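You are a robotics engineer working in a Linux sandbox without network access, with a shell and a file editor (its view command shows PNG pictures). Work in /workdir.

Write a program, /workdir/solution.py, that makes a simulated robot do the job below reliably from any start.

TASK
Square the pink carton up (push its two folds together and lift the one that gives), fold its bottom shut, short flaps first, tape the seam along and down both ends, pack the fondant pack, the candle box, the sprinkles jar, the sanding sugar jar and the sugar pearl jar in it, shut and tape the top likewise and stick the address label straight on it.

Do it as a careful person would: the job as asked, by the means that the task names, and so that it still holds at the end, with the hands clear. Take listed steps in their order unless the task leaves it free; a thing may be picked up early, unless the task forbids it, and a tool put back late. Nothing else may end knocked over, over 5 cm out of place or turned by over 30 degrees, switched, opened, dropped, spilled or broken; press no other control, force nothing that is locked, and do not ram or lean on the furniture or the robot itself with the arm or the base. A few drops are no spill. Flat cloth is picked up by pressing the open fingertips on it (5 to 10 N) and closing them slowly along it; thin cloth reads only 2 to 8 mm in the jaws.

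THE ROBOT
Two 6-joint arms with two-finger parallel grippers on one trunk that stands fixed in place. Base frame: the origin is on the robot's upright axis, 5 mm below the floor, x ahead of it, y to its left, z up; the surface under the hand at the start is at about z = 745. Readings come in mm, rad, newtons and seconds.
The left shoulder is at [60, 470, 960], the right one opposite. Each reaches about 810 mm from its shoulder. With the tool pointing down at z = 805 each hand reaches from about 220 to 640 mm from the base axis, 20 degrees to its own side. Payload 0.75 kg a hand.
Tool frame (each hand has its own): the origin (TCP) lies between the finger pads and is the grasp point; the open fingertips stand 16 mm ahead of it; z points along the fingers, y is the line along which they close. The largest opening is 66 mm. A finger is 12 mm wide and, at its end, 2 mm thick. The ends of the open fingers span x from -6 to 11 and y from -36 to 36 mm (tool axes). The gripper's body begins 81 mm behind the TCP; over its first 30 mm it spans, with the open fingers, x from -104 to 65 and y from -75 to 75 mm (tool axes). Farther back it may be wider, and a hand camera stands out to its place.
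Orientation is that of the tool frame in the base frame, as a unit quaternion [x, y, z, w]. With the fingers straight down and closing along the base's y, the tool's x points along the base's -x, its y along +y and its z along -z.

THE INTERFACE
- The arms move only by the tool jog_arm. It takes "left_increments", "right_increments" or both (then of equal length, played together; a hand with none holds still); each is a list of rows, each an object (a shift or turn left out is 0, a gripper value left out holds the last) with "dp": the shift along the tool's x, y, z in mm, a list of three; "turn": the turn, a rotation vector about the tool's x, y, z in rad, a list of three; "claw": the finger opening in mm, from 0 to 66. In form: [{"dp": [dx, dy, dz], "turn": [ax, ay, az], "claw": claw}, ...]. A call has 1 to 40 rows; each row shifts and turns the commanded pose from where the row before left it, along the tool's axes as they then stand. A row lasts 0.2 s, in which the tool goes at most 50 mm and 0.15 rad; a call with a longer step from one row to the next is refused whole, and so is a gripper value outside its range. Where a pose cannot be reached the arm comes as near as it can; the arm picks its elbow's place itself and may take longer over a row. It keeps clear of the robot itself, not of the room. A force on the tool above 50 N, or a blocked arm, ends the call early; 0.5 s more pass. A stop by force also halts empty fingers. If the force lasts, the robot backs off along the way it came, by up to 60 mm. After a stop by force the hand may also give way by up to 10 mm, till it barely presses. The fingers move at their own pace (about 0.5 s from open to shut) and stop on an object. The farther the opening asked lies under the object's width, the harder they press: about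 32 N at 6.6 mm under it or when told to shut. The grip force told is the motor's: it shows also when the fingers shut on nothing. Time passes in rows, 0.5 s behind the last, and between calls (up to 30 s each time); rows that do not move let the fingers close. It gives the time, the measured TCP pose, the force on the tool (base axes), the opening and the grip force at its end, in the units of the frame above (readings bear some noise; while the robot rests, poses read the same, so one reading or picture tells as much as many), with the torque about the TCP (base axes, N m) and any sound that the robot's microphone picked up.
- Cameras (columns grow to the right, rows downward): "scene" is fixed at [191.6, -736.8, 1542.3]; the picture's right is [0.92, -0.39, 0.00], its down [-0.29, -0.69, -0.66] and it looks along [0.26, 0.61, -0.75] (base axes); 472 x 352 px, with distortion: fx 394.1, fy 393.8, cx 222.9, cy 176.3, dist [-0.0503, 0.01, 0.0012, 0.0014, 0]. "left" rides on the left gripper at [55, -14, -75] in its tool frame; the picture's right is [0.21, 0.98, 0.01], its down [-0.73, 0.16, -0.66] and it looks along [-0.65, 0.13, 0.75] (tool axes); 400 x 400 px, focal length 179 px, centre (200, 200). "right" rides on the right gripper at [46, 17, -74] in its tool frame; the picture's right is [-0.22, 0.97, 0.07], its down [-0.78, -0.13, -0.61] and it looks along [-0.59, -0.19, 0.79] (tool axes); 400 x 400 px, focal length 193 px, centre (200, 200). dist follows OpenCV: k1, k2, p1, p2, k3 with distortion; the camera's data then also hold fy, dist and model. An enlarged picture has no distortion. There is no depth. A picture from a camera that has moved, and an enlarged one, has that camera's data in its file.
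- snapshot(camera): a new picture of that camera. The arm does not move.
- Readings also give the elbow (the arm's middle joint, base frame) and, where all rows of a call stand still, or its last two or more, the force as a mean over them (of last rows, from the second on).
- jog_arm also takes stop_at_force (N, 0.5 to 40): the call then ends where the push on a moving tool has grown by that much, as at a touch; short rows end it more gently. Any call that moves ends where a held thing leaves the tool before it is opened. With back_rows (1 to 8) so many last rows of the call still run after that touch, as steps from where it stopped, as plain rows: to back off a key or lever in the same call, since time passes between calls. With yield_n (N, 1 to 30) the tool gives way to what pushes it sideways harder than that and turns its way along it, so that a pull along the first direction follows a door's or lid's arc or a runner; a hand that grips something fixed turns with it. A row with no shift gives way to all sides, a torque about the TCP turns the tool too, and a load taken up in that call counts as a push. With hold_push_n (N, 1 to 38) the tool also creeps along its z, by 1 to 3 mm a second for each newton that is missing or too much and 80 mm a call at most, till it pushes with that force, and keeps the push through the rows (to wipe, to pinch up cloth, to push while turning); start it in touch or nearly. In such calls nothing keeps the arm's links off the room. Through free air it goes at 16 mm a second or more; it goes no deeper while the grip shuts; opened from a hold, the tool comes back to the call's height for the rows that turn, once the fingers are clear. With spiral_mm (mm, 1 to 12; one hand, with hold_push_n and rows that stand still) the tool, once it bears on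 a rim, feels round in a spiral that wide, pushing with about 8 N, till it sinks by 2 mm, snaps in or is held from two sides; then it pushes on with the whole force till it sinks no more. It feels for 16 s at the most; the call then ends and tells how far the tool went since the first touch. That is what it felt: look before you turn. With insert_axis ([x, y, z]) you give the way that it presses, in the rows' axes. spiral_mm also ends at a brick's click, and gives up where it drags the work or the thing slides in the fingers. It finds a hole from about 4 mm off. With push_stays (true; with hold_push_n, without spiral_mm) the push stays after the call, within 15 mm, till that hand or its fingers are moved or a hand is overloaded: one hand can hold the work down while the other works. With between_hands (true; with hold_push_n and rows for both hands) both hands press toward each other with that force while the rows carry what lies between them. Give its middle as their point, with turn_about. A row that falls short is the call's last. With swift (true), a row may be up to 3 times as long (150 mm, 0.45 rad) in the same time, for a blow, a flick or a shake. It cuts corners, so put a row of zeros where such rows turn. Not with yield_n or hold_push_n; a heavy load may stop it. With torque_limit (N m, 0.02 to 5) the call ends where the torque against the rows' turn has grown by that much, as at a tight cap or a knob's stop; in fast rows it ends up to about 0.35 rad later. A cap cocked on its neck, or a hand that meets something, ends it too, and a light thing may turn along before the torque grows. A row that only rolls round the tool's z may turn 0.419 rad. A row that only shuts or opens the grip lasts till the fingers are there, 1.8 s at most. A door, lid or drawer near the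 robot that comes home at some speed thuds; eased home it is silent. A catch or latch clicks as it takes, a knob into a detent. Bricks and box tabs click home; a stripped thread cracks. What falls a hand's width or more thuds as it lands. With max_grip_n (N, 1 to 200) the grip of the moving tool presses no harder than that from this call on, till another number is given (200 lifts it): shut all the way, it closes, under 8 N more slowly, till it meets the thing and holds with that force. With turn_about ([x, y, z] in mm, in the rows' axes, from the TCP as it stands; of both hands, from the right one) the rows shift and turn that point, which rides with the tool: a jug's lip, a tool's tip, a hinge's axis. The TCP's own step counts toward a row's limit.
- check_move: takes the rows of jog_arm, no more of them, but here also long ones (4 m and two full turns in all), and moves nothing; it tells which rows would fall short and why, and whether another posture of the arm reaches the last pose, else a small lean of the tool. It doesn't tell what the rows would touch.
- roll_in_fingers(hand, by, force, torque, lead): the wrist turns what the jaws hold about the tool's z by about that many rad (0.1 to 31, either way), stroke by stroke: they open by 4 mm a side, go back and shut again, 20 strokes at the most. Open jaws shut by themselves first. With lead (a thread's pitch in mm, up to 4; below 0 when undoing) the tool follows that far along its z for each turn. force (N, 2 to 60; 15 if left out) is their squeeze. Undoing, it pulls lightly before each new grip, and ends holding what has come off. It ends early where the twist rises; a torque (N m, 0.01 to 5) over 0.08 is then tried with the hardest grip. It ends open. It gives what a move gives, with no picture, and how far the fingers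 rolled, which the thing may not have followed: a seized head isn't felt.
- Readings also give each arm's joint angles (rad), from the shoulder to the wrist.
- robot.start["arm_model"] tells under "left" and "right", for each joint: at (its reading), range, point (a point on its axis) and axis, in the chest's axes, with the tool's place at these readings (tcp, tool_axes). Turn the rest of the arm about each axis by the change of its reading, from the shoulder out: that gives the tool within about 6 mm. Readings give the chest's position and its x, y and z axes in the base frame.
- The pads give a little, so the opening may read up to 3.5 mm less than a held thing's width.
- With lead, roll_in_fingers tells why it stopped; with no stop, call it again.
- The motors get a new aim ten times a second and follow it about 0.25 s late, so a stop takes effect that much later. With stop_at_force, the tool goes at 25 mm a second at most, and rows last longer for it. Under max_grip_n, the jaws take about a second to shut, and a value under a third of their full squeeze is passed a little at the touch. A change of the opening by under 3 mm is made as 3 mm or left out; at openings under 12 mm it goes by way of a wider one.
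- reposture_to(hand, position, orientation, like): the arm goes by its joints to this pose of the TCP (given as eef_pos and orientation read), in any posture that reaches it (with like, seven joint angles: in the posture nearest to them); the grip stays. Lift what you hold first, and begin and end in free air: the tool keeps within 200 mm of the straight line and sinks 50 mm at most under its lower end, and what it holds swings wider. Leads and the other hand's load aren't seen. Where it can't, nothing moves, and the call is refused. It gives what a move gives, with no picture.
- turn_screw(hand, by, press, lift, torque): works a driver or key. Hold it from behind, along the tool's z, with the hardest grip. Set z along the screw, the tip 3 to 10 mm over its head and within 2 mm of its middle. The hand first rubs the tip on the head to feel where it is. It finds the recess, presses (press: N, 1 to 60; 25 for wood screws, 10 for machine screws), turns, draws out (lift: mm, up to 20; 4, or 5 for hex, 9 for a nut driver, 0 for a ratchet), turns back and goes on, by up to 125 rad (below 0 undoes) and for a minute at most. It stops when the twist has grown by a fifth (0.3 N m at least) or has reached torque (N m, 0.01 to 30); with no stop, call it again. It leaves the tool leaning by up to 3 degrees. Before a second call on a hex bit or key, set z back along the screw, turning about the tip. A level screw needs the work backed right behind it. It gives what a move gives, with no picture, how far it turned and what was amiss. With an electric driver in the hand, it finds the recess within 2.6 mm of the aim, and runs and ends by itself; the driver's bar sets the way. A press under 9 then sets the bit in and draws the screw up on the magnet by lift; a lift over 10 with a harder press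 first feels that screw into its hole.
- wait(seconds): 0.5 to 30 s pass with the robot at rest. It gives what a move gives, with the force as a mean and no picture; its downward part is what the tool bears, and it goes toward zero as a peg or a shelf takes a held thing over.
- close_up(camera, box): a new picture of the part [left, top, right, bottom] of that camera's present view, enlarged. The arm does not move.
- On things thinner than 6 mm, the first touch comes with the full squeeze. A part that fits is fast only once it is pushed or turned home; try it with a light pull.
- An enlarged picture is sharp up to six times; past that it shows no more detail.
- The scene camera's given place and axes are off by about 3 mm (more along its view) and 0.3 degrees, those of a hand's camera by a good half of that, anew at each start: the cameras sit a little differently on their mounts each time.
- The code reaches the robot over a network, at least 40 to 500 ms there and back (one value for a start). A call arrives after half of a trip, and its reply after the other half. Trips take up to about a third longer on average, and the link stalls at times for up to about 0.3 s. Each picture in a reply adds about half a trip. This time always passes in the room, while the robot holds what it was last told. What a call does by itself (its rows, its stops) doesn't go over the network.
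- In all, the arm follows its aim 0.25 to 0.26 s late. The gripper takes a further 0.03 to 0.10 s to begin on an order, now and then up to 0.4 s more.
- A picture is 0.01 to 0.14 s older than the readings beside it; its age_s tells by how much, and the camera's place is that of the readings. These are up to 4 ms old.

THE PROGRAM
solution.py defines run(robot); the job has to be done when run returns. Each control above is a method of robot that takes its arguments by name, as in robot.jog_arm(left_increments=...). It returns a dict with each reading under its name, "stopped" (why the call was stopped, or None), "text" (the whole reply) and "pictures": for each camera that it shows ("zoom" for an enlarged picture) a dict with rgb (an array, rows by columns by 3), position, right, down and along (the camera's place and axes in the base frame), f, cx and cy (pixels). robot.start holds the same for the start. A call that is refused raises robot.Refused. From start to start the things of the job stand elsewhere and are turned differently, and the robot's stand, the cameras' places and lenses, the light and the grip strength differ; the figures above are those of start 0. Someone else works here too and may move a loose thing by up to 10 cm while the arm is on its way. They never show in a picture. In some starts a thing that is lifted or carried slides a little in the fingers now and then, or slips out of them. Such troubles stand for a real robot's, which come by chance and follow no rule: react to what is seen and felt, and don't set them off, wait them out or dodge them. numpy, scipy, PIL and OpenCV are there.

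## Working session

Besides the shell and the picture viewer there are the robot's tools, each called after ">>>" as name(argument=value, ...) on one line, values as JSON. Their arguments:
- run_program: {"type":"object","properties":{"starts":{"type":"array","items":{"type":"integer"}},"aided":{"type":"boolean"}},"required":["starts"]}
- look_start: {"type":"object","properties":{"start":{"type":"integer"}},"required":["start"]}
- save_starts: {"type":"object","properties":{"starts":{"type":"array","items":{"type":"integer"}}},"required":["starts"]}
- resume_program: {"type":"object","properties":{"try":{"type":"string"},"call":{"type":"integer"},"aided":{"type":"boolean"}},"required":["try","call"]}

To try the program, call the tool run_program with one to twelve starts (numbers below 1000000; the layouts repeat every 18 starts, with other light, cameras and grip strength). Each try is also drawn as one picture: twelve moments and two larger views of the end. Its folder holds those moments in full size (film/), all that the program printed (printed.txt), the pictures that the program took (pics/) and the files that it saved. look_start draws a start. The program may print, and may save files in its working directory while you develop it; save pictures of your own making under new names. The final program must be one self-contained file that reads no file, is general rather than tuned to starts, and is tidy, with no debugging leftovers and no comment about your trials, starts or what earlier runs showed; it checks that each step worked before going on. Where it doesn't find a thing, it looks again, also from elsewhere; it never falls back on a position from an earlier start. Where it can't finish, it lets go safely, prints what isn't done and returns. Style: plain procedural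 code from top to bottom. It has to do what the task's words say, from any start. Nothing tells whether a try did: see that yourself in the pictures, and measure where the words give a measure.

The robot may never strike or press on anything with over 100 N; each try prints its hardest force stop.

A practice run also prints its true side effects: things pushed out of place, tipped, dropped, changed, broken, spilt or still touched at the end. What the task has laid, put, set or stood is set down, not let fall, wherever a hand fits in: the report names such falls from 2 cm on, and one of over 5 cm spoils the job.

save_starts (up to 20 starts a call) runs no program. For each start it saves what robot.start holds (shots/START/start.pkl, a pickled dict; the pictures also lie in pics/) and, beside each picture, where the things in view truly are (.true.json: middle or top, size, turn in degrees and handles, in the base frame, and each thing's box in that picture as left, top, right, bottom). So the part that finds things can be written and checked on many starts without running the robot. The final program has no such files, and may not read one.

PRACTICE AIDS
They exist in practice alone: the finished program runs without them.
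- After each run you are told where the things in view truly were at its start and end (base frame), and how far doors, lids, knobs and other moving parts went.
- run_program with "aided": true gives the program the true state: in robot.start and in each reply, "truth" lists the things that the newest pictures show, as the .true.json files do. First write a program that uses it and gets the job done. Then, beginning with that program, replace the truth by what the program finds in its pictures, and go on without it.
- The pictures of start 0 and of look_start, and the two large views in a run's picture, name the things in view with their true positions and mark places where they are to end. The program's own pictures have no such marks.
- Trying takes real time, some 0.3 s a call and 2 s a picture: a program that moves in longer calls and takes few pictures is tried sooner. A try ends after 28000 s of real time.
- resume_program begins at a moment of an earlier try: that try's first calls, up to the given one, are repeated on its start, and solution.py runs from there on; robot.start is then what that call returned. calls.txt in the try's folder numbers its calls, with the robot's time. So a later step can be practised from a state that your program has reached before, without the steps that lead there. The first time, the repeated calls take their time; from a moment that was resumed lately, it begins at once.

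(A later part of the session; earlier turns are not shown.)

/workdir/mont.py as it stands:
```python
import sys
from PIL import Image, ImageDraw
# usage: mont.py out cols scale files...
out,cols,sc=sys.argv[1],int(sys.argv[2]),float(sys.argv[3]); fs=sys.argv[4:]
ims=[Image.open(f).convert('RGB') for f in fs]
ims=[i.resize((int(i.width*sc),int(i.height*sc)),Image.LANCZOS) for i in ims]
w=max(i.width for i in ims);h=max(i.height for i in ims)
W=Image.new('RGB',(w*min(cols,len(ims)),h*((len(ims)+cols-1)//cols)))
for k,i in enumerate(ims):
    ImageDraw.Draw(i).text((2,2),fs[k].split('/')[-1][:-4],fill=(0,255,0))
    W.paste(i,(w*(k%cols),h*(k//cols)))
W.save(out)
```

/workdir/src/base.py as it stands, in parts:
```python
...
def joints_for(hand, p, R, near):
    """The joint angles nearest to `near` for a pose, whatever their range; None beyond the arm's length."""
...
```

```bash
cd /workdir && cat src/base.py && cat src/dev.py && cat tmp/exp.py && cat mk.sh show.sh
```

```text
import cv2
import numpy as np
from scipy.optimize import least_squares
from scipy.spatial.transform import Rotation

HANDS = ("left", "right")
SIDE = {"left": 1.0, "right": -1.0}
UP = np.array([0.0, 0.0, 1.0])
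TIP = 16.0              # the fingertips stand this far ahead of the TCP

S = {}                  # what is known so far: the robot, its last reading, the commanded poses, the things


class Failed(Exception):
    """A step did not work and could not be put right."""


# ---------------------------------------------------------------- geometry

def vec(*v):
    return np.array(v, float)


def unit(v):
    return np.asarray(v, float) / np.linalg.norm(v)


def heading(deg):
    return vec(np.cos(np.radians(deg)), np.sin(np.radians(deg)), 0)


def bearing(v):
    return np.degrees(np.arctan2(v[1], v[0]))


def wrap(deg, period=360.0):
    return (deg + period / 2) % period - period / 2


def spin(axis, deg):
    return Rotation.from_rotvec(unit(axis) * np.radians(deg)).as_matrix()


def rotvec(R):
    return Rotation.from_matrix(R).as_rotvec()


def rotmat(v):
    return Rotation.from_rotvec(v).as_matrix()


def aim(z, y=None, x=None):
    """Tool axes with the fingers along z, and the tool's y or x as near as can be to the one given."""
    z = unit(z)
    y = unit(np.cross(z, x)) if y is None else unit(y - z * np.dot(y, z))
    return np.column_stack([np.cross(y, z), y, z])


# ---------------------------------------------------------------- the arms

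UPPER_ARM, FOREARM, HAND = 305.85, 300.0, 199.7
ELBOW_SET = np.arctan2(59.55, 300.0)
LOW = vec(-3.054, -1.815, 0.035, -3.054, -1.832, -3.054)
HIGH = vec(3.054, 1.221, 3.106, 3.054, 2.199, 3.054)
STIFFNESS = vec(50, 230, 230, 65, 45, 10)       # of the joints, N m for each radian
MIRROR = np.diag([1.0, -1.0, 1.0])
TOOL_AT_ZERO = np.array([[0.0, 0, 1], [0, 1, 0], [-1, 0, 0]])


def about(i, rad):
    c, s = np.cos(rad), np.sin(rad)
    R = np.eye(3)
    j, k = (i + 1) % 3, (i + 2) % 3
    R[j, j], R[j, k], R[k, j], R[k, k] = c, -s, s, c
    return R


def arm_points(hand, q):
    """Elbow, wrist, TCP and tool axes at the six joint angles q."""
    R = about(2, q[0]) @ about(1, q[1])
    elbow = vec(60, -470, 960) + R @ vec(59.55, 0, 300)
    R = R @ about(1, q[2] - np.pi / 2)
    wrist = elbow + FOREARM * R[:, 0]
    R = R @ about(0, q[3]) @ about(1, q[4]) @ about(0, q[5])
    M = MIRROR if hand == "left" else np.eye(3)
    return M @ elbow, M @ wrist, M @ (wrist + HAND * R[:, 0]), M @ R @ TOOL_AT_ZERO @ M


def joints_for(hand, p, R, near):
    """The joint angles nearest to `near` for a pose, whatever their range; None beyond the arm's length."""
    if hand == "left":
        p, R = MIRROR @ p, MIRROR @ R @ MIRROR
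    w = p - HAND * R[:, 2] - vec(60, -470, 960)
    out, far = np.hypot(w[0], w[1]), np.linalg.norm(w)
    if not 120 < far < UPPER_ARM + FOREARM - 1:
        return None
    lift = np.arccos((UPPER_ARM ** 2 + far ** 2 - FOREARM ** 2) / (2 * UPPER_ARM * far))
    bend = np.arccos((far ** 2 - UPPER_ARM ** 2 - FOREARM ** 2) / (2 * UPPER_ARM * FOREARM))
    q = [np.arctan2(w[1], w[0]), np.arctan2(out, w[2]) - lift - ELBOW_SET, bend + ELBOW_SET]
    W = (about(2, q[0]) @ about(1, q[1] + q[2] - np.pi / 2)).T @ R @ TOOL_AT_ZERO.T
    ways = []
    for s in (1, -1):
        way = vec(*q, np.arctan2(s * W[1, 0], -s * W[2, 0]), s * np.arccos(np.clip(W[0, 0], -1, 1)),
                  np.arctan2(s * W[0, 1], s * W[0, 2]))
        ways.append(near + wrap(way - near, 2 * np.pi))
    return min(ways, key=lambda way: np.abs(way - near).sum())


def joint_room(q):
    return -1.0 if q is None else min((q - LOW).min(), (HIGH - q).min())


def jacobian(hand, q):
    """Metres and radians at the TCP for each radian of each joint."""
    p, R = arm_points(hand, q)[2:]
    columns = []
    for nudge in 1e-5 * np.eye(6):
        p1, R1 = arm_points(hand, q + nudge)[2:]
        columns.append(np.r_[(p1 - p) / 1000, rotvec(R1 @ R.T)] / 1e-5)
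    return np.column_stack(columns)


def read_pose(hand):
    r = S["reading"]
    return np.array(r[hand + "_eef_pos"], float), Rotation.from_quat(r[hand + "_orientation"]).as_matrix()


def joints(hand):
    """The true joint angles: those read, put right by the offsets found in the calibration."""
    q = np.delete(np.array(S["reading"][hand + "_joint angles"], float), 2)
    finer = joints_for(hand, *read_pose(hand), q)
    return (q if finer is None or np.abs(finer - q).max() > 0.03 else finer) + S["offset"][hand]


def pose(hand):
    return arm_points(hand, joints(hand))[2:]


def force(hand):
    return np.array(S["reading"][hand + "_wrist_force"], float)


def moment(hand):
    return np.array(S["reading"][hand + "_moment"], float)


def opening(hand):
    return S["reading"][hand + "_gripper_width"]


def aimed(hand):
    return arm_points(hand, S["aim"][hand])[2:]


def way(p=None, R=None, claw=None, push=None, q=None):
    """A way point: reached along a line, or with all joints turning evenly if they are given.

    `push` is the force that the hand is to press with there, with or without a torque about the TCP."""
    return dict(p=p, R=R, claw=claw, push=None if push is None else np.r_[push, 0, 0, 0][:6], q=q)


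def leg(hand, q0, point, speed, turn, rows=None):
    """The joint angles from q0 to a way point, one row apart."""
    p0, R0 = arm_points(hand, q0)[2:]
    if point["q"] is not None:
        change = point["q"] - q0
        rates = [jacobian(hand, q0 + t * change) @ change for t in np.linspace(0, 1, 5)]
        need = max(max(np.linalg.norm(r[:3]) * 5000 / speed, np.linalg.norm(r[3:]) / turn) for r in rates)
        rows = rows or int(max(need, np.abs(change).max() / 0.2)) + 1
        return [q0 + change * k / rows for k in range(1, rows + 1)]
    shift = np.zeros(3) if point["p"] is None else point["p"] - p0
    twist = np.zeros(3) if point["R"] is None else rotvec(R0.T @ point["R"])
    rows = rows or int(max(np.linalg.norm(shift) * 5 / speed, np.linalg.norm(twist) / turn)) + 1
    out = [q0]
    for k in range(1, rows + 1):
        out.append(joints_for(hand, p0 + shift * k / rows, R0 @ rotmat(twist * k / rows), out[-1]))
        if joint_room(out[-1]) < 0:
            raise Failed(f"the {hand} arm does not reach {np.round(p0 + shift * k / rows)}")
    return out[1:]


def plan_rows(paths, speed, turn):
    """For each hand its rows, as (joint angles, lead of the motors, opening), the hands in time with each other."""
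    plan = {hand: [(S["aim"][hand], S["lead"][hand], None)] for hand in paths}
    for i in range(max(len(path) for path in paths.values())):
        points = {hand: path[min(i, len(path) - 1)] for hand, path in paths.items()}
        leads, rows = {}, 1
        for hand, point in points.items():
            trial = leg(hand, plan[hand][-1][0], point, speed, turn)
            J = jacobian(hand, trial[-1])
            leads[hand] = S["trim"][hand] + (0 if point["push"] is None else J.T @ point["push"] / STIFFNESS)
            extra = J @ (leads[hand] - plan[hand][-1][1])
            rows = max(rows, len(trial) + int(max(np.linalg.norm(extra[:3]) / 0.012, np.linalg.norm(extra[3:]) / 0.025)))
        for hand, point in points.items():
            q0, lead, _ = plan[hand][-1]
            plan[hand] += [(q, lead + (leads[hand] - lead) * (k + 1) / rows, point["claw"])
                           for k, q in enumerate(leg(hand, q0, point, speed, turn, rows))]
    return {hand: rows[1:] for hand, rows in plan.items()}


def move(left=None, right=None, speed=150, turn=0.12, **options):
    """Take the hands through way points. Gives why the move was stopped, or None."""
    paths = {hand: [path] if isinstance(path, dict) else path for hand, path in zip(HANDS, (left, right)) if path}
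    plan = plan_rows(paths, speed, turn)
    for first in range(0, len(next(iter(plan.values()))), 40):
        part = {hand: rows[first:first + 40] for hand, rows in plan.items()}
        orders, passed = {}, {}
        for hand, rows in part.items():
            passed[hand] = [S["command"][hand]] + [
                arm_points(hand, np.clip(q + lead - S["offset"][hand], LOW + 0.01, HIGH - 0.01))[2:] for q, lead, _ in rows]
            orders[hand + "_increments"] = [
                {"dp": (R0.T @ (p1 - p0)).tolist(), "turn": rotvec(R0.T @ R1).tolist(),
                 **({} if row[2] is None else {"claw": float(row[2])})}
                for (p0, R0), (p1, R1), row in zip(passed[hand], passed[hand][1:], rows)]
        S["reading"] = S["robot"].jog_arm(**orders, **options)
        stopped = S["reading"]["stopped"] or ("out of reach" if "out of reach" in S["reading"]["text"] else None)
        for hand, rows in part.items():
            if stopped:
                take_stock(hand, passed[hand] if "row's line" in stopped else None)
            else:
                S["command"][hand], S["aim"][hand], S["lead"][hand] = passed[hand][-1], *rows[-1][:2]
        if stopped:
            return stopped
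    return None


def take_stock(hand, line=None):
    """Note where a stop has left the commanded pose: on the rows' line as far as the tool got, or else at the tool."""
    p, R = read_pose(hand)
    places = [] if line else [(p, R)]
    for (p0, R0), (p1, R1) in zip(line, line[1:]) if line else []:
        t = np.clip(np.dot(p - p0, p1 - p0) / max(np.dot(p1 - p0, p1 - p0), 1e-9), 0, 1)
        places.append((p0 + t * (p1 - p0), R0 @ rotmat(t * rotvec(R0.T @ R1))))
    S["command"][hand] = min(places, key=lambda place: np.linalg.norm(place[0] - p))
    q = joints_for(hand, *S["command"][hand], joints(hand) - S["offset"][hand])
    S["aim"][hand] = joints(hand) if q is None else q + S["offset"][hand]
    S["lead"][hand], S["trim"][hand] = np.zeros(6), np.zeros(6)


def posture(hand, p, R):
    """The joint angles for a pose that lie farthest within their ranges, with the wrist bent the usual way if it can be."""
    ways = [joints_for(hand, p, R, vec(0, 0, 1.5, roll, bend, 0)) for roll, bend in ((0, 1.5), (0, -1.5))]
    if ways[0] is None:
        raise Failed(f"the {hand} arm does not reach {np.round(p)}")
    other = ways[0] * vec(1, 1, 1, 1, -1, 1) + vec(0, 0, 0, np.pi, 0, np.pi)
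    return max(ways[0], wrap(other, 2 * np.pi), key=lambda q: min(joint_room(q), 0.15) + 0.01 * (q[4] > 0))


def begin(robot):
    S.update(robot=robot, reading=robot.start, command={}, aim={}, lead={}, trim={},
             offset={hand: np.zeros(6) for hand in HANDS})
    for hand in HANDS:
        take_stock(hand)

# ================================================================ practice harness
import json, pickle, copy, os, time as _time
np.set_printoptions(precision=1,suppress=True,linewidth=200)
_LOG=open('log.txt','a')
def log(*a):
    print(*a,file=_LOG); _LOG.flush()
TR={}
class Dev:
    def __init__(s,robot,n=0):
        s.r=robot; s.n=n; s.start=robot.start; s.Refused=robot.Refused; s.take(robot.start); s.rec=open('rec.pkl','ab')
    def take(s,r):
        if r.get('truth'):
            for t in r['truth']: t['n']=s.n; TR[t['name'].replace('pink carton ','')]=t
    def __getattr__(s,name):
        f=getattr(s.r,name)
        def g(**k):
            r=f(**k); s.n+=1; s.take(r)
            d={a:b for a,b in r.items() if a not in('pictures',)}
            d['pics']={c:{a:b for a,b in p.items() if a!='rgb'} for c,p in r.get('pictures',{}).items()}
            for c,p in r.get('pictures',{}).items():
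                cv2.imwrite(f'p{s.n:04d}.png',p['rgb'][:,:,::-1])
            pickle.dump((s.n,name,{a:b for a,b in k.items() if 'incre' not in a},d,copy.deepcopy({k:S.get(k) for k in('command','aim','lead','trim')})),s.rec); s.rec.flush()
            extra=[l for l in r.get('text','').split('\n') if l and not l.startswith(('time','left_','right_','chest','left joints','right joints'))]
            if extra and name not in('snapshot','close_up'): log(f'  [{s.n}]',' | '.join(extra)[:260])
            return r
        return g
def mark(tag):
    n=S['robot'].n
    pickle.dump((n,{k:v for k,v in S.items() if k!='robot'},TR),open(f'state_{tag}.pkl','wb'))
    log('MARK',tag,'call',n,'t',S['reading']['time'],_time.strftime('%H:%M:%S'))
def dev_begin(robot,run=None,tag=None):
    if run is None:
        begin(Dev(robot)); return
    import glob
    n,st,tr=pickle.load(open(glob.glob(f'/workdir/runs/{run:03d}_*/state_{tag}.pkl')[0],'rb'))
    TR.update(tr); S.update(st); S['robot']=Dev(robot,n)
    if 'left_eef_pos' in robot.start: S['reading']=robot.start
def rep(tag='',hands=HANDS):
    s=f"[{S['robot'].n}] {tag} t={S['reading']['time']}"
    for h in ([hands] if isinstance(hands,str) else hands):
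        s+=f" | {h[0]} p{pose(h)[0].astype(int)} e{pose(h)[0]-aimed(h)[0]} F{force(h).astype(int)} M{(10*moment(h)).round().astype(int)} w{opening(h)}"
    log(s)
def _proj(c,P):
    d=np.asarray(P,float)-c['position']; z=d@c['along']
    return np.array([c['cx']+c['f']*(d@c['right'])/z,c['cy']+c['f']*(d@c['down'])/z]),c['f']/z
def peek(P,half=220,tag=''):
    if 'devcam' not in S: S['devcam']={k:v for k,v in S['robot'].snapshot(camera='scene')['pictures']['scene'].items() if k!='rgb'}
    (u,v),k=_proj(S['devcam'],P); w=min(half*k,235); h=w*0.745
    u=np.clip(u,w,472-w); v=np.clip(v,h,352-h)
    S['robot'].close_up(camera='scene',box=[int(u-w),int(v-h),int(u+w),int(v+h)])
    tell(tag)
def tell(tag=''):
    n=S['robot'].n
    s=' '.join(f"{''.join(w[0] for w in k.split())}={t['now']:.0f}" for k,t in sorted(TR.items(),key=lambda e:e[0].split()[::-1]) if 'now' in t and t['n']==n)
    for k in ('pink carton','inside','blue tape gun'):
        t=TR.get(k)
        if t and t['n']==n: s+=f" {k[-6:]}:{np.array(t.get('centre',t.get('top'))).astype(int)} y{t['yaw']:.0f} t{t.get('tilt')}"
    log(f'[{n}] {tag} TRUE',s)
def dev_at(robot,run,n,tag):
    """resume at call n (a picture call, or one followed by another call) of a run"""
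    import glob
    dev_begin(robot,run,tag); S['robot'].n=n
    for t in TR.values(): t['n']=min(t['n'],n-1)
    with open(glob.glob(f'/workdir/runs/{run:03d}_*/rec.pkl')[0],'rb') as f:
        while True:
            r=pickle.load(f)
            if r[0]<=n and 'left_eef_pos' in r[3]: S['reading']=r[3]
            if r[0]==n+1: S.update(r[4]); break

OFF6={'left':np.radians([-1,.8,-.7,2.4,.7,-3.7]),'right':np.radians([-1.5,1.4,-1.5,2.7,2.9,4.7])}
def adopt(off=OFF6):
    S['offset']=off; S['aim']={h:joints_for(h,*S['command'][h],joints(h))+off[h] for h in HANDS}; S['lead']={h:np.zeros(6) for h in HANDS}; S['trim']={h:np.zeros(6) for h in HANDS}
def true_carton():
    """origin = centre of the front wall's inner face; axes a,b,n; wall angle"""
    n0=max(t['n'] for k,t in TR.items() if 'flap' in k or 'wall' in k); ts={k:t for k,t in TR.items() if t['n']==n0}
    th=next((t['now'] if k!='back wall' else 180-t['now'] for k,t in ts.items() if 'wall' in k),None)
    if th is None: th=TR['left wall']['now']
    d=vec(np.cos(np.radians(th)),0,np.sin(np.radians(th))); A=[];B=[]
    mid={'front':vec(0,0,0),'back':150*d,'left':vec(-110,0,0)+75*d,'right':vec(110,0,0)+75*d}; nn=vec(d[2],0,-d[0]); o={'front':-UP,'back':UP,'left':-nn,'right':nn}
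    for k,t in ts.items():
        w=k.split()
        if w[-1]=='wall': A.append(mid[w[0]]+1.5*o[w[0]]); B.append(t['centre'])
        if k=='pink carton': A.append(-1.5*UP); B.append(t['centre'])
        if w[-1]=='flap': A.append(mid[w[0]]+1.5*o[w[0]]+vec(0,(1 if w[1]=='top' else -1)*(47 if w[0] in HANDS else 50.5),0)); B.append(t['pivot'])
    A=np.array(A);B=np.array(B); R=Rotation.align_vectors(B-B.mean(0),A-A.mean(0))[0].as_matrix()
    return B.mean(0)-R@A.mean(0),R,th
def run(robot):
    dev_begin(robot,27,'out175'); T=S['T']
    move(**{h:way(aimed(h)[0]+vec(-20,100*SIDE[h],50)) for h in HANDS})
    O,F,th=true_carton(); a,b,n=F.T; a=unit(a*vec(1,1,0)); O[2]=T+175.5; m=np.cross(UP,a)
    def tip(h,r,d,z,roll,claw):
        e=SIDE[h]*a; R=spin(np.cross(UP,m),roll)@aim(e*np.sin(np.radians(60))-0.5*UP,x=-UP); s=np.sign(aim(e-UP,x=-UP)[:,1]@m)
        return way(O+(r-110)*e+d*m+z*UP-R@vec(0,s*(claw/2+1),16),R,claw)
    arc=lambda h,t:tip(h,50*np.sin(np.radians(t))-5*np.cos(np.radians(t)),28,50*np.cos(np.radians(t))+3*np.sin(np.radians(t)),0,50)
    w={h:arc(h,-20) for h in HANDS}
    move(**{h:way(q=posture(h,w[h]['p'],w[h]['R']),claw=50) for h in HANDS}); log(S['aim'])
    move(**{h:[arc(h,t) for t in (20,50,75,100)] for h in HANDS},speed=60); rep(); peek(O+60*m,220); mark('short')
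    for k in ((50,20,-4,20,30),(48,14,0,40,16),(42,18,4,55,12),(32,35,4,75,12),(24,50,0,90,12)):
        move(**{h:tip(h,*k) for h in HANDS},speed=60); rep(k); peek(O+60*m,220)
    log(S['aim'])
    move(**{h:tip(h,-50,70,0,90,16) for h in HANDS},speed=60); rep(k); peek(O+60*m,220); mark('locked')
#!/bin/bash
# usage: mk.sh parts... < experiment
cd /workdir; cat > tmp/exp.py; (for p in "$@"; do cat src/$p.py; done; cat src/dev.py tmp/exp.py; cat <<'F'

_run=run
def run(robot):
    import traceback
    try: _run(robot)
    except Exception as e:
        log('EXC',repr(e)[:300],[(f.name,f.lineno) for f in traceback.extract_tb(e.__traceback__)][1:],traceback.extract_tb(e.__traceback__)[1].line[:80])
F
) > solution.py; python3 -m py_compile solution.py
#!/bin/bash
# usage: show.sh cols scale [glob]
cd /workdir; d=$(ls -d runs/* | tail -1); echo $d; grep -v "^MARK" $d/log.txt | cut -c1-260; grep "^MARK" $d/log.txt | awk '{printf "%s=%s ",$2,$4}'; tail -5 $d/printed.txt | cut -c1-300; python3 mont.py tmp/a.png ${1:-3} ${2:-1} $d/${3:-p0*.png}
```

>>> resume_program(try="027_start6", call=83, aided=true)

```text
start 6: the program ran to its end; ended at 158 s after 16 calls; force stops 0; side effects: order carton front bottom is still touched; order carton right bottom is still touched; picture: runs/029_start6/film.png
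truly, at the start (base frame, mm): pink carton middle [432.0, -75.0, 740.0], turned -91.0 degrees; fondant pack middle [306.0, 216.0, 754.0], turned 5.0 degrees; pink carton inside top [387.0, -74.0, 817.0], turned -91.0 degrees; candle box middle [445.0, 245.0, 751.0], turned 86.0 degrees; sprinkles jar middle [333.0, 128.0, 772.0], turned -109.0 degrees; sanding sugar jar middle [458.0, 92.0, 772.0], turned 113.0 degrees; sugar pearl jar middle [368.0, 320.0, 772.0], turned 46.0 degrees; address label middle [582.0, 206.0, 813.0], turned -80.0 degrees; pink carton left bottom flap middle [348.0, -38.0, 747.0], turned to 0.0 degrees (shut 90.0, open 0.0); pink carton front bottom flap middle [343.0, -73.0, 740.0], turned to 0.0 degrees (shut 90.0, open 0.0); pink carton back bottom flap middle [339.0, -223.0, 749.0], turned to 0.0 degrees (shut 90.0, open 0.0); pink carton left wall middle [433.0, -40.0, 747.0], turned to 2.0 degrees (shut 90.0, open 0.0); pink carton back wall middle [428.0, -225.0, 749.0], turned to 178.0 degrees (shut 90.0, open 0.0); pink carton left top flap middle [518.0, -42.0, 747.0], turned to 0.0 degrees (shut 90.0, open 0.0); pink carton front top flap middle [521.0, -78.0, 740.0], turned to 0.0 degrees (shut 90.0, open 0.0); label feeder middle [608.0, 210.0, 776.0], turned -80.0 degrees
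truly, at the end (base frame, mm): pink carton middle [344.0, -96.0, 914.0], turned -79.0 degrees; fondant pack middle [306.0, 216.0, 754.0], turned 5.0 degrees; pink carton inside top [402.0, -87.0, 848.0], turned -79.0 degrees; candle box middle [445.0, 245.0, 751.0], turned 86.0 degrees; sprinkles jar middle [292.0, 340.0, 772.0], turned -108.0 degrees; sanding sugar jar middle [462.0, 351.0, 772.0], turned 113.0 degrees; sugar pearl jar middle [368.0, 320.0, 772.0], turned 46.0 degrees; address label middle [582.0, 206.0, 813.0], turned -80.0 degrees; pink carton front bottom flap middle [430.0, -79.0, 925.0], turned to 9.5 degrees (shut 90.0, open 0.0); pink carton right bottom flap middle [425.0, -161.0, 850.0], turned to 81.0 degrees (shut 90.0, open 0.0); pink carton right wall middle [380.0, -208.0, 842.0], turned to 87.4 degrees (shut 90.0, open 0.0); pink carton left bottom flap middle [392.0, -17.0, 848.0], turned to 87.9 degrees (shut 90.0, open 0.0); pink carton back bottom flap middle [461.0, -84.0, 781.0], turned to -0.7 degrees (shut 90.0, open 0.0); pink carton front top flap middle [259.0, -113.0, 898.0], turned to -0.5 degrees (shut 90.0, open 0.0); pink carton right top flap middle [299.0, -224.0, 826.0], turned to 0.3 degrees (shut 90.0, open 0.0); pink carton back wall middle [375.0, -101.0, 764.0], turned to 92.6 degrees (shut 90.0, open 0.0)
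truly, parts that move: pink carton left bottom flap turns from 90 (shut) to 0 (open) degrees: 0 at the start, 0 to 99.3 on the way, 87.9 at the end; pink carton front bottom flap turns from 90 (shut) to 0 (open) degrees: 0 at the start, -1.5 to 31.2 on the way, 9.5 at the end; pink carton back bottom flap turns from 90 (shut) to 0 (open) degrees: 0 at the start, -0.7 to 0 on the way, -0.7 at the end; pink carton left wall turns from 90 (shut) to 0 (open) degrees: 2 at the start, 2 to 87.6 on the way, 87.4 at the end; pink carton back wall turns from 90 (shut) to 0 (open) degrees: 178 at the start, 92.4 to 178 on the way, 92.6 at the end; pink carton left top flap turns from 90 (shut) to 0 (open) degrees: 0 at the start, -0.2 to 1.4 on the way, 1.4 at the end; pink carton front top flap turns from 90 (shut) to 0 (open) degrees: 0 at the start, -0.6 to 0 on the way, -0.5 at the end; pink carton right bottom flap turns from 90 (shut) to 0 (open) degrees: 60.2 at the start, 60.2 to 85.9 on the way, 81 at the end
```

```bash
cd /workdir && ./show.sh 4 0.9
```

```text
runs/029_start6
{'left': array([ 0.7, -0.1,  2.4,  1.7,  0.6, -2.1]), 'right': array([ 0.4,  0.2,  2. ,  1.2,  1.1, -2.1])}
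[86]  t=145.6 | l p[304  69 922] e[2.  3.9 6.1] F[-3  5  6] M[ 1 -1  0] w50.0 | r p[329 -80 930] e[-1.7 -1.  13.5] F[0 0 4] M[0 0 0] w50.5
[87]  TRUE bbf=-1 fbf=-2 lbf=95 rbf=82 ftf=-1 ltf=-0 lw=87 rw=87 carton:[316  -8 865] y-78 t90 inside:[391   9 909] y-78 tNone
[88] (50, 20, -4, 20, 30) t=147.2 | l p[304  68 927] e[-3.1  2.   4.1] F[-6  5  2] M[ 0 -1  1] w30.0 | r p[330 -78 931] e[-7.   0.1  8.5] F[-6 -2  2] M[ 1 -1 -1] w30.5
[89]  TRUE bbf=-1 fbf=-1 lbf=95 rbf=86 ftf=-0 ltf=-0 lw=87 rw=87 carton:[316  -8 865] y-78 t90 inside:[391   9 909] y-78 tNone
[90] (48, 14, 0, 40, 16) t=148.8 | l p[305  69 931] e[-6.1 -0.4  5.4] F[-7  3  3] M[ 1 -3  0] w16.0 | r p[337 -78 932] e[-4.9  0.8  6.5] F[-7 -3  0] M[ 0 -6 -3] w16.0
[91]  TRUE bbf=-1 fbf=22 lbf=92 rbf=84 ftf=-0 ltf=-0 lw=87 rw=87 carton:[312 -10 868] y-78 t91 inside:[388   7 911] y-78 tNone
  [92] stopped in row 2 (right hand): the held thing left the tool; the commanded pose is now the measured one
[92] (42, 18, 4, 55, 12) t=150.7 | l p[310  70 935] e[0. 0. 0.] F[-2  1  2] M[ 8 -4  2] w11.2 | r p[341 -78 936] e[0. 0. 0.] F[-1 -1  0] M[-2 -3 -1] w12.7
[93]  TRUE bbf=-1 fbf=31 lbf=88 rbf=84 ltf=-0 bw=93 lw=87 rw=87 carton:[312 -11 874] y-78 t93 inside:[389   5 914] y-78 tNone
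  [94] stopped in row 4 (right hand): the held thing left the tool; the commanded pose is now the measured one
[94] (32, 35, 4, 75, 12) t=152.6 | l p[329  74 950] e[0. 0. 0.] F[ 8 -3  2] M[14 -4  0] w11.3 | r p[359 -76 950] e[0. 0. 0.] F[9 5 1] M[-2 -3 -1] w13.2
[95]  TRUE bbf=-1 fbf=31 lbf=98 rbf=84 ltf=-0 bw=92 lw=88 rw=88 carton:[322 -10 889] y-79 t100 inside:[404   7 920] y-79 tNone
  [96] stopped in row 6 (right hand): the held thing left the tool; the commanded pose is now the measured one
[96] (24, 50, 0, 90, 12) t=155.4 | l p[343  94 929] e[0. 0. 0.] F[0 0 0] M[-1  1 -1] w12.0 | r p[383 -91 926] e[0. 0. 0.] F[0 0 0] M[1 1 0] w11.6
[97]  TRUE bbf=-1 fbf=10 lbf=88 rbf=81 ftf=-0 ltf=1 lw=87 rw=87 carton:[302 -28 915] y-78 t165 inside:[364 -15 852] y-78 tNone
{'left': array([ 0.5,  0.6,  1.9,  1.7,  1.4, -1. ]), 'right': array([ 0.5,  0.9,  1.3,  1.4,  1.8, -0.7])}
[98] (24, 50, 0, 90, 12) t=158.0 | l p[357 176 924] e[ 0.5 -2.4  1.5] F[ 2 -2  0] M[ 0 -1  2] w16.1 | r p[ 425 -160  926] e[-0.8  1.2  2.7] F[-11  -4   3] M[ 0 -2 -1] w15.7
[99]  TRUE bbf=-1 fbf=10 lbf=88 rbf=81 ftf=-0 rtf=0 bw=93 rw=87 carton:[344 -96 914] y-79 t169 inside:[402 -87 848] y-79 tNone
short=87 locked=99 
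```

View /workdir/tmp/a.png

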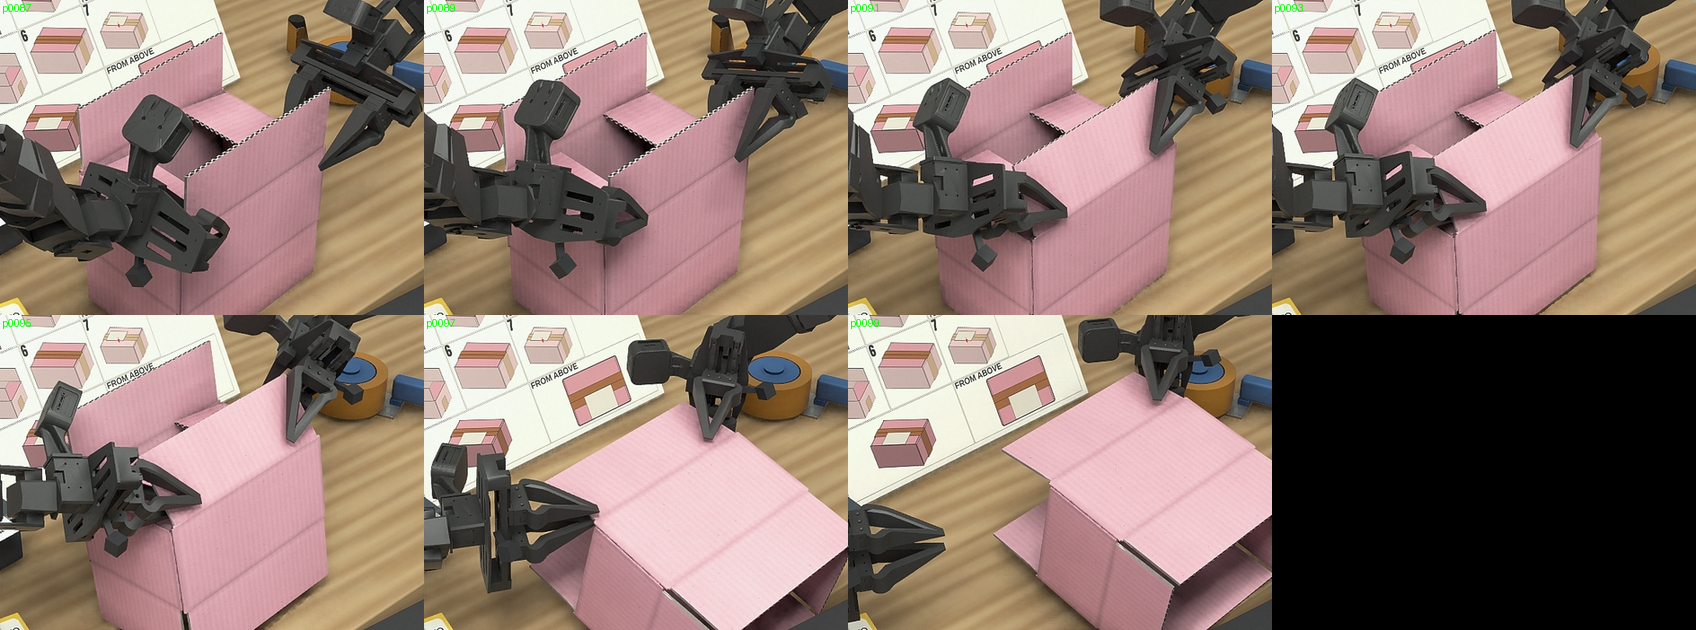

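```bash
cd /workdir && cat tools.py | head -60; cat dry.py; cat > tmp/fric.py <<'E'
import sys,glob,pickle; sys.path.insert(0,'src')
from base import *
np.set_printoptions(precision=1,suppress=True,linewidth=200)
for d in sorted(glob.glob('runs/*')):
    if int(d[5:8]) not in (7,27,28,29): continue
    prev={}
    with open(d+'/rec.pkl','rb') as f:
        while True:
            try: r=pickle.load(f)
            except EOFError: break
            if r[1]!='jog_arm': 
                pass
            prev.setdefault('L',[]).append(r)
    L=prev['L']; last={}
    for r,nx in zip(L,L[1:]):
        if r[1]!='jog_arm' or r[3]['stopped']: continue
        for h in ('right',):
            q=np.delete(np.array(r[3][h+'_joint angles']),2)
            c=joints_for(h,*nx[4]['command'][h],q)
            if c is None: continue
            if h in last and np.abs(c-last[h]).max()>0.01: print(d[5:8],r[0],'dq',((c-last[h])*1000).astype(int),'e',((q-c)*1000).round().astype(int))
            last[h]=c
E
python3 tmp/fric.py
```

```text
import pickle,json,glob
exec(open('/workdir/src/base.py').read())
np.set_printoptions(precision=1,suppress=True,linewidth=200)
def truth(st):
    d={}
    for c in ['scene','left','right']:
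        for t in json.load(open(f'/workdir/shots/{st}/pics/000_{c}.true.json'))['things']: d[t['name'].replace('pink carton ','')]=t
    return d
def start(st): return pickle.load(open(f'/workdir/shots/{st}/start.pkl','rb'))
def proj(c,P):
    d=np.asarray(P,float)-c['position']; z=np.maximum(d@c['along'],1e-3); x=d@c['right']/z; y=d@c['down']/z
    if 'dist' in c:
        k1,k2,p1,p2,k3=c['dist']; r=x*x+y*y; g=1+k1*r+k2*r*r+k3*r**3
        x,y=x*g+2*p1*x*y+p2*(r+2*x*x),y*g+p1*(r+2*y*y)+2*p2*x*y
    return np.stack([c['cx']+c['f']*x,c['cy']+c.get('fy',c['f'])*y],-1)
def rdir(run): return sorted(glob.glob(f'/workdir/runs/{run:03d}_*' if isinstance(run,int) else f'/workdir/runs/{run}'))[0]
def recs(run):
    out={}
    with open(rdir(run)+'/rec.pkl','rb') as f:
        while True:
            try: r=pickle.load(f); out[r[0]]=r
            except EOFError: return out
def pic(run,n,R=None):
    R=R or recs(run); c=dict(next(iter(R[n][3]['pics'].values())))
    c['rgb']=cv2.imread(rdir(run)+f'/p{n:04d}.png')[:,:,::-1].copy(); return c
def filepic(f):
    c={k:(np.array(v) if isinstance(v,list) else v) for k,v in json.load(open(f+'.json')).items()}; c['rgb']=cv2.imread(f+'.png')[:,:,::-1].copy(); return c
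def rect(c,O,u,v,ur,vr,s=0.5,grid=20):
    U,V=np.meshgrid(np.arange(ur[0],ur[1],s),np.arange(vr[1],vr[0],-s))
    uv=proj(c,O+U[...,None]*u+V[...,None]*v).astype(np.float32)
    im=cv2.remap(c['rgb'],uv[...,0],uv[...,1],cv2.INTER_LINEAR)
    if grid:
        im[(np.abs(wrap(U,grid))<s/2+1e-6)&(np.abs(wrap(V,5*s))<s/2+1e-6)]=(0,255,0); im[(np.abs(wrap(V,grid))<s/2+1e-6)&(np.abs(wrap(U,5*s))<s/2+1e-6)]=(0,255,0)
        for x in range(int(ur[0])//grid*grid+grid,int(ur[1]),grid): cv2.putText(im,str(x),(int((x-ur[0])/s)-8,10),0,0.3,(255,255,255))
        for x in range(int(vr[0])//grid*grid+grid,int(vr[1]),grid): cv2.putText(im,str(x),(0,int((vr[1]-x)/s)+3),0,0.3,(255,255,255))
    return im
def out(im): cv2.imwrite('/workdir/tmp/a.png',np.ascontiguousarray(im[:,:,::-1]))
"""dry.py run call : play solution.py on an ideal robot from that moment (truth frozen)"""
import sys,os,runpy,copy,shutil
sys.path.insert(0,'/workdir')
from tools import *
run,call=int(sys.argv[1]),int(sys.argv[2])
if call:
    R=recs(run); tr={}; pics={}
    rd=next((R[n][3] for n in sorted(R,key=lambda n:(n>call,abs(n-call))) if 'left_eef_pos' in R[n][3]))
    last=next((R[n][3] for n in sorted(R,key=lambda n:(n>call+1,abs(n-call))) if R[n][3].get('truth')),{})
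else: rd=start(run); last={'truth':[dict(t) for t in truth(run).values()]}; rd['truth']=last['truth']
P=start(6)['pictures']
class Fake:
    class Refused(Exception): pass
    def __init__(s): s.start=copy.deepcopy(rd); s.r=copy.deepcopy(rd); s.r.pop('pictures',None); s.r.pop('truth',None)
    def jog_arm(s,**k):
        G=g['run'].__globals__; s.r=dict(s.r,stopped=None,text='')
        for h in HANDS:
            p,Rm=G['S']['command'][h]; q=np.delete(np.array(s.r[h+'_joint angles']),2)
            for row in k.get(h+'_increments',[]):
                if np.linalg.norm(row['dp'])>50 or np.linalg.norm(row['turn'])>.15: raise s.Refused(str(row))
                p=p+Rm@row['dp']; Rm=Rm@rotmat(row['turn']); q=joints_for(h,p,Rm,q)
                if 'claw' in row: s.r[h+'_gripper_width']=row['claw']
            s.r[h+'_eef_pos']=p; s.r[h+'_orientation']=Rotation.from_matrix(Rm).as_quat(); s.r[h+'_joint angles']=np.insert(q,2,0)
        return s.r
    def wait(s,**k): return s.r
    def snapshot(s,camera,**k): return dict(pictures={camera:P[camera]},truth=copy.deepcopy(last.get('truth')))
    def close_up(s,camera,**k): return dict(pictures={'zoom':P[camera]},truth=copy.deepcopy(last.get('truth')))
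shutil.rmtree('/tmp/dry',ignore_errors=True); os.makedirs('/tmp/dry'); os.chdir('/tmp/dry')
g=runpy.run_path('/workdir/solution.py'); g['run'](Fake())
L=open('log.txt').read().split('\n'); print('\n'.join(L if len(sys.argv)>3 else [l for l in L if l.startswith('EXC')]) or 'dry ok')Traceback (most recent call last):
  File "/workdir/tmp/fric.py", line 19, in <module>
    c=joints_for(h,*nx[4]['command'][h],q)
                    ~~~~~^^^^^^^^^^^
KeyError: 'command'
```

```bash
cd /workdir && sed -i 's/not in (7,27,28,29)/not in (21,26,27,28,29)/; s/for h in (.right.,)/for h in HANDS/; s/print(d\[5:8\],r\[0\],/print(d[5:8],r[0],h[0],/' tmp/fric.py && python3 tmp/fric.py | sort -k3,3 -s
```

```text
026 47 l dq [ 111  171 -286 -138  -35  234] e [-15 -16  20 -20  -2   6]
026 49 l dq [ 18  39 -64 -32   0  49] e [-14 -14  19 -23   1   8]
026 51 l dq [ 16  43 -60 -24  -3  37] e [-24 -10  16 -25   2   9]
026 53 l dq [ 18  57 -65 -15  -9  26] e [-23 -19  16 -30   7  17]
026 55 l dq [ 12  51 -38   7 -16  -4] e [-28 -27   1 -30   8  22]
026 57 l dq [  5  37  -5  33 -22 -39] e [-23 -35  -8 -21  -3  30]
026 59 l dq [ -2  20  29  59 -25 -73] e [-14 -32 -12 -20  -7  26]
026 61 l dq [-155 -389  440   88  101 -187] e [ 10  10  -4 -30 -15  29]
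027 64 l dq [  84   30  -87 -353   90  315] e [ -4 -11  18 -20  -5  12]
027 65 l dq [  56  173 -334 -214  210  234] e [ -4 -14  24 -18  -9  10]
027 66 l dq [-211 -455  757  199 -174 -402] e [  4   7  -1 -19  -5  22]
027 68 l dq [ 129  214 -332 -400  284  379] e [-22 -22  13 -20  -2  14]
027 70 l dq [-166 -258  401  498 -307 -485] e [  9  10  -8 -27   3  28]
027 72 l dq [ 196  346 -480 -592  396  550] e [ -1 -14   0  -6  -2  13]
027 74 l dq [-196 -346  480  592 -396 -550] e [  6   3   1 -19  -1  21]
027 76 l dq [ 211  402 -512 -675  477  589] e [  8 -37 -15  -7  -7  10]
027 78 l dq [-211 -402  512  675 -477 -589] e [  4   8  -6 -27   6  25]
027 80 l dq [ 188  356 -398 -675  408  566] e [ 32 -44 -35 -12 -10   9]
027 82 l dq [-188 -356  398  675 -408 -566] e [  7   3   1 -22  -3  21]
028 90 l dq [ 225  295 -221  217 -205  -29] e [ -7 -18  20 -14  -4  12]
028 91 l dq [  16   92   96  137 -120 -195] e [  0 -22  -2 -20  -7  25]
028 92 l dq [  92   76 -134  -88  -36  155] e [-18 -20  32  -7 -10  -7]
028 94 l dq [ 30  31 -54 -61  -3  75] e [-48 -20  34 -26  -3  -5]
028 96 l dq [ 34  46 -62 -72  -4  83] e [-83 -21  40 -46   1 -18]
028 98 l dq [ 26  46 -46 -59  -4  61] e [-113  -33   27  -46    8  -17]
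029 85 l dq [  217   -55   478  1020  -441 -3918] e [  3  -3  -6 -19 -17  23]
029 86 l dq [ 141  302 -161  374  -52 -319] e [ -3 -26   9   2 -18   0]
029 88 l dq [-103   49  -84 -319  201  533] e [  9 -27  15  -2 -22   5]
029 90 l dq [-82  83 -70 -91 228 320] e [ 14 -28  18   3 -18  -6]
029 98 l dq [-385  254  -75 -131  650  548] e [ 6  0 -7  3  2 -2]
021 35 r dq [-140   73  -50 -136  -61   28] e [  9 -25  10  13  -1 -14]
021 38 r dq [ -88 -361  -98  358 -161 -617] e [  1  -9  13  15   1 -18]
021 40 r dq [ -297    42  -520   891   122 -1023] e [  4 -19  17   5   6  -8]
021 42 r dq [-237  489 -807  447  631 -388] e [  1 -14  13   6   9  -1]
027 62 r dq [-407 -441  509    0  -67 -407] e [  0  21 -10  15  13  -4]
027 64 r dq [-258 -142  619  838 -310 2544] e [ 1  8 -8  5 26 -4]
027 65 r dq [ 99  -6 -14 -21 -63  93] e [-16   8   5  10  26  -7]
027 66 r dq [ 414  135 -186   15 -244  332] e [ -4 -19  11   0  19   4]
027 68 r dq [ 259  249 -410 -624  202  625] e [ -5 -26   3  10  19  -8]
027 70 r dq [-195 -213  331  501 -203 -480] e [ 2  1 -2 -3 18  6]
027 72 r dq [ 231  292 -392 -612  267  556] e [  9 -36   8  28   4 -16]
027 74 r dq [-231 -292  392  612 -267 -556] e [ 4  3 -2 -1 17  8]
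027 76 r dq [ 248  343 -415 -711  329  604] e [ 18 -42 -13  31   4 -12]
027 78 r dq [-248 -343  415  711 -329 -604] e [ 2  3 -2 -3 20  9]
027 80 r dq [ 220  306 -317 -711  269  576] e [ 45 -56 -29  40   4   6]
027 82 r dq [-220 -306  317  711 -269 -576] e [ 4  1  1 -1 13  9]
028 85 r dq [  806   727  -977  -683   336 -2315] e [ 2  8  0  5 16  7]
028 87 r dq [ -250  -135   242     0  -106 -1621] e [ 5  3 -9  5 17  3]
028 88 r dq [   0   18 -241    0  223    0] e [  3 -15  16   9   0  -7]
028 90 r dq [-335 -415  865  867 -671 3664] e [-2  7 -8  5 27 -9]
028 91 r dq [ -25   46  178  174 -156   81] e [  1 -18  -3  -2  19  12]
028 92 r dq [ 108   60 -105  -59  -60  137] e [-14 -23  18   3  19  -1]
028 94 r dq [ 35  25 -42 -51 -15  68] e [-47 -28  28  -4  18 -16]
028 96 r dq [ 41  40 -48 -61 -20  75] e [-88 -27  34 -23  23 -28]
028 98 r dq [ 31  41 -34 -52 -19  55] e [-120  -29   44  -34   26  -42]
029 85 r dq [   36   185   161   547   -43 -3719] e [ -2 -22   0  -5  12  20]
029 86 r dq [ 186  171  -48  172 -168 -100] e [ -4 -32   4  -7  14  21]
029 88 r dq [ -39   89 -159 -138  206  414] e [  7 -28  21   6   6  -1]
029 90 r dq [ -33  110 -140  -29  207  325] e [  7 -21  16   6  -2  -5]
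029 98 r dq [-245  375 -426   74  572  772] e [ 3 -6  4  5  2 -5]
```

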